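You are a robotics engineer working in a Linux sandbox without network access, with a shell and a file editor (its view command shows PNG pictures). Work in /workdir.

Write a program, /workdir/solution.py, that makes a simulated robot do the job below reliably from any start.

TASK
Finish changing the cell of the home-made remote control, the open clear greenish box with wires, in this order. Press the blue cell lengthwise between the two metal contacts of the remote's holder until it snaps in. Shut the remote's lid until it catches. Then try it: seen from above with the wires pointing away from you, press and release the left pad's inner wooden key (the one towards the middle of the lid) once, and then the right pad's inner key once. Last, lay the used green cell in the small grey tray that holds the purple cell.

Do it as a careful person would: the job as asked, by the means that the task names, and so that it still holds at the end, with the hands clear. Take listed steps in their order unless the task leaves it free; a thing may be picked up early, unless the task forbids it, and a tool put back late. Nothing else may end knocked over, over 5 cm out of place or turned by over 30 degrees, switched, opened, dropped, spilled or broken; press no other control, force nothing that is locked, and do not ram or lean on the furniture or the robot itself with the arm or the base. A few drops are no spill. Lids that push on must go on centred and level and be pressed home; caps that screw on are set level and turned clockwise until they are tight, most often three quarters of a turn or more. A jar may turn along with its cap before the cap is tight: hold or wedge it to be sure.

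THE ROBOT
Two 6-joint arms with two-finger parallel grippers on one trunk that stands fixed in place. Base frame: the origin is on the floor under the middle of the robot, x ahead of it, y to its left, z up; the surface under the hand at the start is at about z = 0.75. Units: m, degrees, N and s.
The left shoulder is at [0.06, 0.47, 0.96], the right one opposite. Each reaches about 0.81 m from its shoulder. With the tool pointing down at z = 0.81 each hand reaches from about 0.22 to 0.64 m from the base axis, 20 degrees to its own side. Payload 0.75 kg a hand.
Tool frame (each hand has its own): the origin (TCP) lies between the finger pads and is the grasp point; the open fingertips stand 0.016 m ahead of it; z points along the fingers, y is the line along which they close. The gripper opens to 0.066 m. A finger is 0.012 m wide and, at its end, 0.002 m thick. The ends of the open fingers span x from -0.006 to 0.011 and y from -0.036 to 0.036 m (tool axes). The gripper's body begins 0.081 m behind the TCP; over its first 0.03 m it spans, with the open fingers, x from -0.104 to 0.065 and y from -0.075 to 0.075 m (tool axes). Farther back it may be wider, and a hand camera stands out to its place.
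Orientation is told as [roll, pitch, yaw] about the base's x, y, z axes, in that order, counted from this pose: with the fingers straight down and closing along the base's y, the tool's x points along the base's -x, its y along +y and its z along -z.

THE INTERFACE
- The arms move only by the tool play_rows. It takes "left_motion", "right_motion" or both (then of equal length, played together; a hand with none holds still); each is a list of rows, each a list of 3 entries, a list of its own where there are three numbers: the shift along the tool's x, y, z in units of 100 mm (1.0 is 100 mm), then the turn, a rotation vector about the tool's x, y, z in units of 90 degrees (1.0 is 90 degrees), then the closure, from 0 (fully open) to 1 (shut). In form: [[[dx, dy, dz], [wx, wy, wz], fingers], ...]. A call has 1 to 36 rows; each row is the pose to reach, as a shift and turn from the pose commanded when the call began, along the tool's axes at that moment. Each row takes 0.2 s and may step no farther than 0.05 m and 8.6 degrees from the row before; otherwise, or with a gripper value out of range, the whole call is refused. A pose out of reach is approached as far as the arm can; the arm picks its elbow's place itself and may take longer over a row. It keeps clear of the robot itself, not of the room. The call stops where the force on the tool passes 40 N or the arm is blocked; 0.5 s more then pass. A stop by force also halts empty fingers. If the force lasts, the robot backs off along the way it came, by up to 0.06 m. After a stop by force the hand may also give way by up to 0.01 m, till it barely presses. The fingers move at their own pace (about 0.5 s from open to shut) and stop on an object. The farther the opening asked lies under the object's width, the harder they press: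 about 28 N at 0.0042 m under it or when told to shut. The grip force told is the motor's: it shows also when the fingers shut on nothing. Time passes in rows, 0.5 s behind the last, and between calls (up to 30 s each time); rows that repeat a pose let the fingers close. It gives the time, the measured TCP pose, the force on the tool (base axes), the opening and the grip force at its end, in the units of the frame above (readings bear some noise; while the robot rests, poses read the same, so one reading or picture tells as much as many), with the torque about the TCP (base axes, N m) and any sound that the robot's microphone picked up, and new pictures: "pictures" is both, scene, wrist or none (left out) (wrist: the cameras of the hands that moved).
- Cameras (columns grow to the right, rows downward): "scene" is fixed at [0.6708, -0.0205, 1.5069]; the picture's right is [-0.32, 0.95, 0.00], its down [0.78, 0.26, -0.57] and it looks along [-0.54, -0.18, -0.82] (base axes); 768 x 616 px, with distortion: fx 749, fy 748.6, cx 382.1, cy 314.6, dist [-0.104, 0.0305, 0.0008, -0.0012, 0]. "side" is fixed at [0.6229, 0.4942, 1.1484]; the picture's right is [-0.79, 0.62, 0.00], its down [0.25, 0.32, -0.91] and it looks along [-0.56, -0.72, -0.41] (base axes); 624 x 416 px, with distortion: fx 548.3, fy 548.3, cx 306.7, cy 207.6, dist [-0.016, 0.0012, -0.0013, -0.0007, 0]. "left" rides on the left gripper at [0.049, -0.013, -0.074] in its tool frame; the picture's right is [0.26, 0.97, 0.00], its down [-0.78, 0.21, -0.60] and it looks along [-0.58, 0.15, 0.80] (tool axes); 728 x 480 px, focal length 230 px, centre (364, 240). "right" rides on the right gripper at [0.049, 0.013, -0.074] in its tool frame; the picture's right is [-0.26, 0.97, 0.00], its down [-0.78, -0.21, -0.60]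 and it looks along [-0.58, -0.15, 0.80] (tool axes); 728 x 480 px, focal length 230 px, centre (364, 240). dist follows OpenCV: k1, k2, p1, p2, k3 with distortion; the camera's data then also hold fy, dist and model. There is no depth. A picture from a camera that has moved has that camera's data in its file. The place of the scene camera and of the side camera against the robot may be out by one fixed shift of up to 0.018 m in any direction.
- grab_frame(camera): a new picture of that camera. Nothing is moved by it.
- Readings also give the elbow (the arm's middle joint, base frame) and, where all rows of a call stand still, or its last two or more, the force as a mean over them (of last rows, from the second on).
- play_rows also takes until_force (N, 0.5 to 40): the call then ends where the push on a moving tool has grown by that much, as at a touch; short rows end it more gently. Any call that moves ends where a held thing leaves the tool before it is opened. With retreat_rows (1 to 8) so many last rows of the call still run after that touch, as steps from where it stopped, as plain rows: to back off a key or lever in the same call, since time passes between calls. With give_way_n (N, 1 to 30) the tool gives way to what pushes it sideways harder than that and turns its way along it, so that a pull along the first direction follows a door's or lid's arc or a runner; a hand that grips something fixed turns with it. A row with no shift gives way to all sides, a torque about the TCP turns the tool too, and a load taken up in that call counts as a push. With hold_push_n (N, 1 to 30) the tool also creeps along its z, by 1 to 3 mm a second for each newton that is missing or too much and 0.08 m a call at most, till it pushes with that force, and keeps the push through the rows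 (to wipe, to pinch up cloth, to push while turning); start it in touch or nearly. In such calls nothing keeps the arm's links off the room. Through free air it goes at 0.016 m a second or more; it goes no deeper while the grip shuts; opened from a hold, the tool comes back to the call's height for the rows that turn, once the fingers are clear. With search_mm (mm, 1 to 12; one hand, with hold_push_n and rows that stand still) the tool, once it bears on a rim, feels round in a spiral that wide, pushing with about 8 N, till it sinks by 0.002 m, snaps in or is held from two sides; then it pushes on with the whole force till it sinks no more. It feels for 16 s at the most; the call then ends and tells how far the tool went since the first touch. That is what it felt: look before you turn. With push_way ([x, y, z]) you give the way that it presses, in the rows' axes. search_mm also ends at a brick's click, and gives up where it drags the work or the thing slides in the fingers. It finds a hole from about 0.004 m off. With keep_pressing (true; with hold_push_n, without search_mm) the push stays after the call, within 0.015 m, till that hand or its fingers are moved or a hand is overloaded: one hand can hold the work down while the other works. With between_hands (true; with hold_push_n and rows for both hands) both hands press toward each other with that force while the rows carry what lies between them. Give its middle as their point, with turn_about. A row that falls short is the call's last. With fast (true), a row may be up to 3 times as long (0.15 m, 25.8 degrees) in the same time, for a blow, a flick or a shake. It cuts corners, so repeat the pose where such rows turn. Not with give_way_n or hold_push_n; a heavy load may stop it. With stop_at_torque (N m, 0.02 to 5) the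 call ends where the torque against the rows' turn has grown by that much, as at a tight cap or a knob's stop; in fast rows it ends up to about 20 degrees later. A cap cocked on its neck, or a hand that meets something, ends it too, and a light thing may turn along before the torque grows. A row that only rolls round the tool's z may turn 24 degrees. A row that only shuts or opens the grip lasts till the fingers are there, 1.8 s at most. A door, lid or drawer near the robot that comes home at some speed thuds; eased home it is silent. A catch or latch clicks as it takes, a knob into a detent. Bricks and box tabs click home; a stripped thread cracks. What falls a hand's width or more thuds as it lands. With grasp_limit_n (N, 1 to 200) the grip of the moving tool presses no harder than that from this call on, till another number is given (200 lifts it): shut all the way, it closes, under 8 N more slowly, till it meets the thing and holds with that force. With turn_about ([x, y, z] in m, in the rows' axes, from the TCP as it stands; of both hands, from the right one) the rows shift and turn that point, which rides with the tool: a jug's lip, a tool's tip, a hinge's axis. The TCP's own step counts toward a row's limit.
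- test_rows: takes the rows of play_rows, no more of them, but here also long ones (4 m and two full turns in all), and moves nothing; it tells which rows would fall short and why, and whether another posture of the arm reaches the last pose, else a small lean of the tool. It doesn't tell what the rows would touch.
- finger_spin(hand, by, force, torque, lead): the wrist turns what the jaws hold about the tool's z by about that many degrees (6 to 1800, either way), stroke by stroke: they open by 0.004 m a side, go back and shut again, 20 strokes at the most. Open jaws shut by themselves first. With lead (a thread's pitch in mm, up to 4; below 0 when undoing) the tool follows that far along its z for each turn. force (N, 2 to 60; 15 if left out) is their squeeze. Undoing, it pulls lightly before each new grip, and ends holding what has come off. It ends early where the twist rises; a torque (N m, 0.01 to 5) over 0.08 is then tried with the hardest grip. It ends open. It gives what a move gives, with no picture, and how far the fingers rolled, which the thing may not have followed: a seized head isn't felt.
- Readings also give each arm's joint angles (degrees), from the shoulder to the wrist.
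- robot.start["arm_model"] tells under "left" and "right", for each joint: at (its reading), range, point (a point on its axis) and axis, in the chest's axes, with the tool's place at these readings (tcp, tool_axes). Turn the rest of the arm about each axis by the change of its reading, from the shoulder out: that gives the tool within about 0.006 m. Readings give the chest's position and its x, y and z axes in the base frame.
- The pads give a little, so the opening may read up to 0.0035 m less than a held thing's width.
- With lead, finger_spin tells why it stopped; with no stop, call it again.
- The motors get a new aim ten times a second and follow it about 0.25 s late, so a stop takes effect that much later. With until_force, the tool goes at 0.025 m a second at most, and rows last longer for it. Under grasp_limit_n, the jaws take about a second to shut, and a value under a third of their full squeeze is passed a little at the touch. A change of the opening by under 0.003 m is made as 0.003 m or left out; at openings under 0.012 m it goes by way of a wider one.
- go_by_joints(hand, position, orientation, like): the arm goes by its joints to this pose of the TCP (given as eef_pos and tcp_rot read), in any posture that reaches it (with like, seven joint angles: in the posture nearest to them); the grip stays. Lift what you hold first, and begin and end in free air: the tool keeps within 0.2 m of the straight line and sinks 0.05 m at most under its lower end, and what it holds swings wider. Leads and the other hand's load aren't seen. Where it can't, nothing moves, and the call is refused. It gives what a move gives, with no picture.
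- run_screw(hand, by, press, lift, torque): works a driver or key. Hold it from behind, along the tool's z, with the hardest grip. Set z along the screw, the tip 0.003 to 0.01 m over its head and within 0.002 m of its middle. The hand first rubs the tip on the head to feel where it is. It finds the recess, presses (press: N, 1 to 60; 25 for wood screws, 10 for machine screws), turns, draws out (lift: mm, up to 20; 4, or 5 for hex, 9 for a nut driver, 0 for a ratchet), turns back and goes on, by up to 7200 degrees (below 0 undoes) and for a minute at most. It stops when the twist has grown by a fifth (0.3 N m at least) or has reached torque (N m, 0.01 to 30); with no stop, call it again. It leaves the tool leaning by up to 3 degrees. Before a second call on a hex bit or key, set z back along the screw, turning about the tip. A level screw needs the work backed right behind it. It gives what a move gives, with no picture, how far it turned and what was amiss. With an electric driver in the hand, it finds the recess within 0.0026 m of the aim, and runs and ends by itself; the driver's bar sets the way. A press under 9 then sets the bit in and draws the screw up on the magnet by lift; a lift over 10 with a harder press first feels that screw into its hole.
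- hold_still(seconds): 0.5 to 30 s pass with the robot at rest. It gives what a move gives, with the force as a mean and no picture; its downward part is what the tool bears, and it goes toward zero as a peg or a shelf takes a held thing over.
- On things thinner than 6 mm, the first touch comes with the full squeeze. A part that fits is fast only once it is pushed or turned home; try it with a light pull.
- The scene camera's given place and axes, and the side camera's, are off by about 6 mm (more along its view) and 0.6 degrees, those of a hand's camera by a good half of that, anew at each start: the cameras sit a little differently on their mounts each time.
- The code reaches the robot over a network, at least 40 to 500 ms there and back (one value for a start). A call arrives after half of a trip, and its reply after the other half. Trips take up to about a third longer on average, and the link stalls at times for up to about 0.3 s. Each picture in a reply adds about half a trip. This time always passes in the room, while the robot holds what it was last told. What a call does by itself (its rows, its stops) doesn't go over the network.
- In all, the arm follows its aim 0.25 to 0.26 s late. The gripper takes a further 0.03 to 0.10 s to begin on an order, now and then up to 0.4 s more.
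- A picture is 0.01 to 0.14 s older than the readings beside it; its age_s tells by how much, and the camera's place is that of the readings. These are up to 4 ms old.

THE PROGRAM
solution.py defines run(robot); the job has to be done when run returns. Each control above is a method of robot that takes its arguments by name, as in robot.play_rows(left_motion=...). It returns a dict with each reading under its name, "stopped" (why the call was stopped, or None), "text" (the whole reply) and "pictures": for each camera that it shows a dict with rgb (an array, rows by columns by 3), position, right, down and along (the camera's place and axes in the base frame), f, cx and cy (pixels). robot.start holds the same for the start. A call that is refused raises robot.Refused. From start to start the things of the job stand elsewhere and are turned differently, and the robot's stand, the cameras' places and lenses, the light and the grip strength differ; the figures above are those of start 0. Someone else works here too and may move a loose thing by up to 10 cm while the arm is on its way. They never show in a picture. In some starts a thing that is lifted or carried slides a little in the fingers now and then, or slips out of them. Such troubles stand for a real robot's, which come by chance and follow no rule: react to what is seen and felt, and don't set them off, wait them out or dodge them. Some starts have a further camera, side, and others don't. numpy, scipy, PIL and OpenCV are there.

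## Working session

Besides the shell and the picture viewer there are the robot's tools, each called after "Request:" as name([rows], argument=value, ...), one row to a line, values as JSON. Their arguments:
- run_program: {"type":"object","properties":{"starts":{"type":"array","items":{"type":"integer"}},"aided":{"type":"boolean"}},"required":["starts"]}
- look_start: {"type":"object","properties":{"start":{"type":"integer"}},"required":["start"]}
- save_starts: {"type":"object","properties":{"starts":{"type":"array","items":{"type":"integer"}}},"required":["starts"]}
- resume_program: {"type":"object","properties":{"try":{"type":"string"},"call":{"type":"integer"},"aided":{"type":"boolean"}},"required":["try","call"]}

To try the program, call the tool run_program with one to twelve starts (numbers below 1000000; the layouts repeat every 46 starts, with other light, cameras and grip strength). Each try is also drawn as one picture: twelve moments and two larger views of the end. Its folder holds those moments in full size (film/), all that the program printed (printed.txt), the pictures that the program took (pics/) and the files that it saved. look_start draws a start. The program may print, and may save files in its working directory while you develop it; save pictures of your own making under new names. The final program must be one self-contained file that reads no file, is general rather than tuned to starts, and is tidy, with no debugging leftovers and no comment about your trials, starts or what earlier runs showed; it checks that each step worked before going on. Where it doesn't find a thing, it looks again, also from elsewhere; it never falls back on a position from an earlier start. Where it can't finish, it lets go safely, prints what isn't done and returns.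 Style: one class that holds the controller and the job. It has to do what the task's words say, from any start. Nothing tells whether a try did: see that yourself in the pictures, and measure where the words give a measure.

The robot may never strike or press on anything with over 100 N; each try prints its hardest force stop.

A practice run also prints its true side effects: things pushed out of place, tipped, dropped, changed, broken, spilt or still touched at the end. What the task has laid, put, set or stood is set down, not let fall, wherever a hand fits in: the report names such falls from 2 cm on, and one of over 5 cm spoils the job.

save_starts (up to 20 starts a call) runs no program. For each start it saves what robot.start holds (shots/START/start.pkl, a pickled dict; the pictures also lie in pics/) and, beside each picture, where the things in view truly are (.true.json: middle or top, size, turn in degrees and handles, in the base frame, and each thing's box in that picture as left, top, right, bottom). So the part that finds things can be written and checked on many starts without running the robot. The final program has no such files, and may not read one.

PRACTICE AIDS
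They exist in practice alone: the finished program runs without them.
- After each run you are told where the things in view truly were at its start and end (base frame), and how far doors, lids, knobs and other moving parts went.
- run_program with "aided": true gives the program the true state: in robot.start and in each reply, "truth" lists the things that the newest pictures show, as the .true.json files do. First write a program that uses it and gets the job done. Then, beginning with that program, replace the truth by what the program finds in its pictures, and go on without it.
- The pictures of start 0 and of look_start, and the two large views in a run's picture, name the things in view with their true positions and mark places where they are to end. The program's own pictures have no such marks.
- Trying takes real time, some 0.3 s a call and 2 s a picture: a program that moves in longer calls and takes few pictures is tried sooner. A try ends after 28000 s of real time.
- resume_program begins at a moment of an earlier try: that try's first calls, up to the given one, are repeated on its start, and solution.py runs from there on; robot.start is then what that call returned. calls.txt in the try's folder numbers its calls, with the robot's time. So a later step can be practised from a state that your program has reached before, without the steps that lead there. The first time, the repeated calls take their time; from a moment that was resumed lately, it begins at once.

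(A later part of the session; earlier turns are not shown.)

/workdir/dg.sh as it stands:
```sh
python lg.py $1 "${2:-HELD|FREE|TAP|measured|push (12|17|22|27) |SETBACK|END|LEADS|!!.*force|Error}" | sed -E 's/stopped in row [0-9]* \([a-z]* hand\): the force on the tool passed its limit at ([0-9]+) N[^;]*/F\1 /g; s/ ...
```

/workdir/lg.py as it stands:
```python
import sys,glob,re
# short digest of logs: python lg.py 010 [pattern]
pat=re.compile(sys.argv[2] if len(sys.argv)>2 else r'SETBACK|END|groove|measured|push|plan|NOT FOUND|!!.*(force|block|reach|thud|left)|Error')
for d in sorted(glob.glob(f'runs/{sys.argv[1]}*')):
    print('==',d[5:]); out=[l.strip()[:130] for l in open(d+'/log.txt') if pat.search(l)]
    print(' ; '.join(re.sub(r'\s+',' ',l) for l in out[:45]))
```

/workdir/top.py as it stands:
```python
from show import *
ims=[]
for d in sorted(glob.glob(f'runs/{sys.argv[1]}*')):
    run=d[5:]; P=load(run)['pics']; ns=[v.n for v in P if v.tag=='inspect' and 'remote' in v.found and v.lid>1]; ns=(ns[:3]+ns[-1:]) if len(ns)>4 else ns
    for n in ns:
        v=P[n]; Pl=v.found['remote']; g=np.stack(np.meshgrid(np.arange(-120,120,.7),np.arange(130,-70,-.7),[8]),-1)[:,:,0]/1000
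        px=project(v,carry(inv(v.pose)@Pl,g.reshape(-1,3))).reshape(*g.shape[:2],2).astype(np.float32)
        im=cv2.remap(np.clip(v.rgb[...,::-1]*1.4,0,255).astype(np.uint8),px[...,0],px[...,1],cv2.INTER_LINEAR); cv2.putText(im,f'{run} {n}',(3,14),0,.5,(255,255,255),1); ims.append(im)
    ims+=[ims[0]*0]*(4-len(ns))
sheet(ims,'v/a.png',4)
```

Request:
run_program(starts=[9,22,31], aided=true)

```text
start 9: the program ran to its end; ended at 60 s after 37 calls; force stops 0; side effects: none; picture: runs/049_start9/film.png
truly, at the start (base frame, m): remote control middle [0.496, 0.001, 0.76], turned 97.0 degrees; remote control lid middle [0.557, 0.007, 0.792], turned to 120.3 degrees (shut 0.0, open 125.0); left pad inner key middle [0.567, -0.01, 0.795], slid to -0.0 (shut 0.0, open 0.002); right pad inner key middle [0.562, 0.031, 0.797], slid to -0.0 (shut 0.0, open 0.002); lithium cell middle [0.27, -0.059, 0.757], turned 41.0 degrees; cell tray top [0.34, 0.05, 0.753], turned -90.0 degrees; blue and red wire middle [0.388, 0.054, 0.762]; green and black wire middle [0.39, 0.054, 0.761]; near gear motor middle [0.439, 0.085, 0.755], turned -62.0 degrees; craft stick middle [0.44, 0.135, 0.751], turned -87.0 degrees; near gear motor flag middle [0.459, 0.095, 0.755], turned to 0.0 degrees (shut 0.0, open 360.0); lithium cell middle [0.364, 0.05, 0.761], turned -89.0 degrees; near small motor middle [0.445, 0.065, 0.758], turned -80.0 degrees; near small motor flag middle [0.45, 0.066, 0.758], turned to -0.0 degrees (shut 0.0, open 360.0); craft stick middle [0.447, 0.162, 0.751], turned -80.0 degrees; craft stick middle [0.454, 0.189, 0.751], turned -87.0 degrees
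truly, at the end (base frame, m): remote control middle [0.531, 0.053, 0.76], turned 98.0 degrees; remote control lid middle [0.592, 0.061, 0.792], turned to 121.8 degrees (shut 0.0, open 125.0); left pad inner key middle [0.602, 0.044, 0.794], slid to -0.0 (shut 0.0, open 0.002); right pad inner key middle [0.597, 0.085, 0.796], slid to -0.0 (shut 0.0, open 0.002); lithium cell middle [0.27, -0.059, 0.757], turned 41.0 degrees; cell tray top [0.34, 0.05, 0.753], turned -90.0 degrees; spare motor middle [0.385, -0.46, 0.758], turned -30.0 degrees; craft stick offcut middle [0.375, 0.45, 0.751], turned -18.0 degrees; solder coil middle [0.44, -0.49, 0.754], turned -90.0 degrees; spare motor middle [0.39, -0.56, 0.758], turned -110.0 degrees; cardboard plate middle [0.45, 0.34, 0.751], turned -86.0 degrees; cardboard plate middle [0.45, 0.52, 0.751], turned -97.0 degrees; craft stick offcut middle [0.375, 0.252, 0.751], turned 10.0 degrees; lithium cell middle [0.3, -0.22, 0.757], turned -90.0 degrees; brass tip cleaner middle [0.525, -0.465, 0.761], turned -90.0 degrees; craft stick offcut middle [0.525, 0.435, 0.751], turned -75.0 degrees
truly, parts that move: remote control lid turns from 0 (shut) to 125 (open) degrees: 120.3 at the start, 120.3 to 121.8 on the way, 121.8 at the end; left pad inner key slides from 0 (shut) to 2 (open) mm: -0 at the start, -0 to -0 on the way, -0 at the end; right pad inner key slides from 0 (shut) to 2 (open) mm: -0 at the start, -0 to -0 on the way, -0 at the end; near gear motor flag turns from 0 (shut) to 360 (open) degrees: 0 at the start, 0 to 0 on the way, 0 at the end; near small motor flag turns from 0 (shut) to 360 (open) degrees: -0 at the start, -0 to -0 on the way, -0 at the end; glue gun switch turns from -13 (shut) to 13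 (open) degrees: -13 at the start, -13 to -13 on the way, -13 at the end; far gear motor flag turns from 0 (shut) to 360 (open) degrees: -0 at the start, -0 to -0 on the way, -0 at the end; far small motor flag turns from 0 (shut) to 360 (open) degrees: -6 at the start, -6 to -6 on the way, -6 at the end

start 22: the program ran to its end; ended at 89 s after 72 calls; force stops 0; side effects: none; picture: runs/049_start22/film.png
truly, at the start (base frame, m): remote control middle [0.399, 0.014, 0.779], turned 56.0 degrees; remote control lid middle [0.456, -0.025, 0.773], turned to 122.2 degrees (shut 0.0, open 125.0); left pad inner key middle [0.453, -0.044, 0.771], slid to -0.0 (shut 0.0, open 0.002); right pad inner key middle [0.477, -0.011, 0.773], slid to -0.0 (shut 0.0, open 0.002); lithium cell middle [0.303, 0.083, 0.757], turned -96.0 degrees; cell tray top [0.39, 0.15, 0.753], turned -90.0 degrees; lithium cell middle [0.414, 0.15, 0.761], turned -89.0 degrees; cell tray middle [0.39, 0.15, 0.757], turned -90.0 degrees; craft stick middle [0.49, 0.235, 0.751], turned -87.0 degrees; blue and red wire middle [0.425, 0.036, 0.765]; green and black wire middle [0.421, 0.036, 0.764]; craft stick middle [0.497, 0.262, 0.751], turned -80.0 degrees; near small motor flag middle [0.402, 0.03, 0.758], turned to -5.7 degrees (shut 0.0, open 360.0); near small motor middle [0.401, 0.025, 0.758], turned -9.0 degrees; craft stick middle [0.504, 0.289, 0.751], turned -87.0 degrees; craft stick offcut middle [0.425, 0.352, 0.751], turned 10.0 degrees
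truly, at the end (base frame, m): remote control middle [0.437, -0.16, 0.77], turned 82.0 degrees; remote control lid middle [0.505, -0.17, 0.782], turned to 123.6 degrees (shut 0.0, open 125.0); left pad inner key middle [0.511, -0.189, 0.782], slid to -0.0 (shut 0.0, open 0.002); right pad inner key middle [0.518, -0.149, 0.783], slid to -0.0 (shut 0.0, open 0.002); lithium cell middle [0.303, 0.083, 0.757], turned -96.0 degrees; cell tray top [0.39, 0.15, 0.753], turned -90.0 degrees; spare motor middle [0.44, -0.46, 0.758], turned -110.0 degrees; craft stick offcut middle [0.425, 0.352, 0.751], turned 10.0 degrees; spare motor middle [0.435, -0.36, 0.758], turned -30.0 degrees; spare motor shaft middle [0.444, -0.344, 0.758], turned to -0.0 degrees (shut 0.0, open 360.0); wire snippet middle [0.46, -0.329, 0.751], turned -70.0 degrees; solder coil middle [0.49, -0.39, 0.754], turned -90.0 degrees; cardboard plate middle [0.5, 0.44, 0.751], turned -86.0 degrees; craft stick middle [0.49, 0.316, 0.751], turned -82.0 degrees; craft stick middle [0.504, 0.289, 0.751], turned -87.0 degrees; pliers middle [0.455, -0.632, 0.756], turned -78.0 degrees
truly, parts that move: remote control lid turns from 0 (shut) to 125 (open) degrees: 122.2 at the start, 122.2 to 123.6 on the way, 123.6 at the end; left pad inner key slides from 0 (shut) to 2 (open) mm: -0 at the start, -0 to -0 on the way, -0 at the end; right pad inner key slides from 0 (shut) to 2 (open) mm: -0 at the start, -0 to -0 on the way, -0 at the end; near small motor flag turns from 0 (shut) to 360 (open) degrees: -5.7 at the start, -5.7 to -5.7 on the way, -5.7 at the end; left pad outer key slides from 0 (shut) to 2 (open) mm: -0 at the start, -0 to -0 on the way, -0 at the end; left pad forward key slides from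 0 (shut) to 2 (open) mm: -0 at the start, -0 to -0 on the way, -0 at the end; left pad reverse key slides from 0 (shut) to 2 (open) mm: -0 at the start, -0 to -0 on the way, -0 at the end; right pad forward key slides from 0 (shut) to 2 (open) mm: -0 at the start, -0 to -0 on the way, -0 at the end

start 31: the program ran to its end; ended at 112 s after 73 calls; force stops 0; side effects: none; picture: runs/049_start31/film.png
truly, at the start (base frame, m): remote control middle [0.465, -0.027, 0.76], turned 110.0 degrees; remote control lid middle [0.523, -0.007, 0.792], turned to 121.1 degrees (shut 0.0, open 125.0); left pad inner key middle [0.537, -0.02, 0.795], slid to -0.0 (shut 0.0, open 0.002); right pad inner key middle [0.523, 0.018, 0.796], slid to -0.0 (shut 0.0, open 0.002); lithium cell middle [0.302, 0.051, 0.757], turned -80.0 degrees; cell tray top [0.39, 0.1, 0.753], turned -90.0 degrees; lithium cell middle [0.414, 0.1, 0.761], turned -89.0 degrees; cell tray middle [0.39, 0.1, 0.757], turned -90.0 degrees; right pad forward key middle [0.526, 0.032, 0.808], slid to -0.0 (shut 0.0, open 0.002); right pad outer key middle [0.514, 0.041, 0.796], slid to -0.0 (shut 0.0, open 0.002); near small motor flag middle [0.41, -0.007, 0.759], turned to 2.7 degrees (shut 0.0, open 360.0); near small motor middle [0.411, -0.011, 0.76], turned 16.0 degrees; lithium cell middle [0.35, -0.17, 0.757], turned -90.0 degrees; blue and red wire middle [0.313, -0.027, 0.753]; far gear motor middle [0.359, -0.032, 0.755], turned -81.0 degrees; green and black wire middle [0.312, -0.029, 0.753]
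truly, at the end (base frame, m): remote control middle [0.531, 0.121, 0.76], turned 118.0 degrees; remote control lid middle [0.587, 0.15, 0.79], turned to 125.0 degrees (shut 0.0, open 125.0); left pad inner key middle [0.602, 0.138, 0.793], slid to -0.0 (shut 0.0, open 0.002); right pad inner key middle [0.584, 0.174, 0.794], slid to -0.0 (shut 0.0, open 0.002); lithium cell middle [0.303, 0.051, 0.757], turned -80.0 degrees; cell tray top [0.39, 0.102, 0.753], turned -89.0 degrees; spare motor middle [0.435, -0.41, 0.758], turned -30.0 degrees; spare motor middle [0.44, -0.51, 0.758], turned -110.0 degrees; wire snippet middle [0.46, -0.38, 0.751], turned -70.0 degrees; craft stick offcut middle [0.425, 0.302, 0.751], turned 10.0 degrees; solder coil middle [0.49, -0.44, 0.754], turned -90.0 degrees; cardboard plate middle [0.5, 0.39, 0.751], turned -86.0 degrees; lithium cell middle [0.35, -0.17, 0.757], turned -90.0 degrees; craft stick middle [0.49, 0.266, 0.751], turned -82.0 degrees; brass tip cleaner middle [0.575, -0.415, 0.761], turned -90.0 degrees; craft stick middle [0.504, 0.239, 0.751], turned -87.0 degrees
truly, parts that move: remote control lid turns from 0 (shut) to 125 (open) degrees: 121.1 at the start, 121.1 to 125 on the way, 125 at the end; left pad inner key slides from 0 (shut) to 2 (open) mm: -0 at the start, -0 to -0 on the way, -0 at the end; right pad inner key slides from 0 (shut) to 2 (open) mm: -0 at the start, -0 to -0 on the way, -0 at the end; right pad forward key slides from 0 (shut) to 2 (open) mm: -0 at the start, -0 to -0 on the way, -0 at the end; right pad outer key slides from 0 (shut) to 2 (open) mm: -0 at the start, -0 to -0 on the way, -0 at the end; near small motor flag turns from 0 (shut) to 360 (open) degrees: 2.7 at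 the start, 2.7 to 2.9 on the way, 2.9 at the end; far gear motor flag turns from 0 (shut) to 360 (open) degrees: -0 at the start, -0 to -0 on the way, -0 at the end; far small motor flag turns from 0 (shut) to 360 (open) degrees: -0 at the start, -0 to -0 on the way, -0 at the end
```

```bash
cd /workdir && python top.py 049 && ./dg.sh 049 LEADS 220
```

```text
== 049_start22
LEADS 36 [35.7 2.8] [47.3 32. ] ; LEADS 21 [34.7 10.9] [47.3 32. ] ; LEADS 18 [35.2 13.4] [47.3 32. ] ; LEADS 13 [35.7 17.4] [47.3 32. ]
== 049_start31
LEADS 2 [-48.7 20.9] [-48.7 21.4] ; LEADS 42 [-48.7 -4.3] [-45.5 32. ] ; LEADS 68 [-48.7 -3.3] [-45. 32.] ; LEADS 74 [-48.7 -4.8] [-13.1 32. ]
== 049_start9
LEADS 10 [-48.7 -34. ] [-44. 32.]
```

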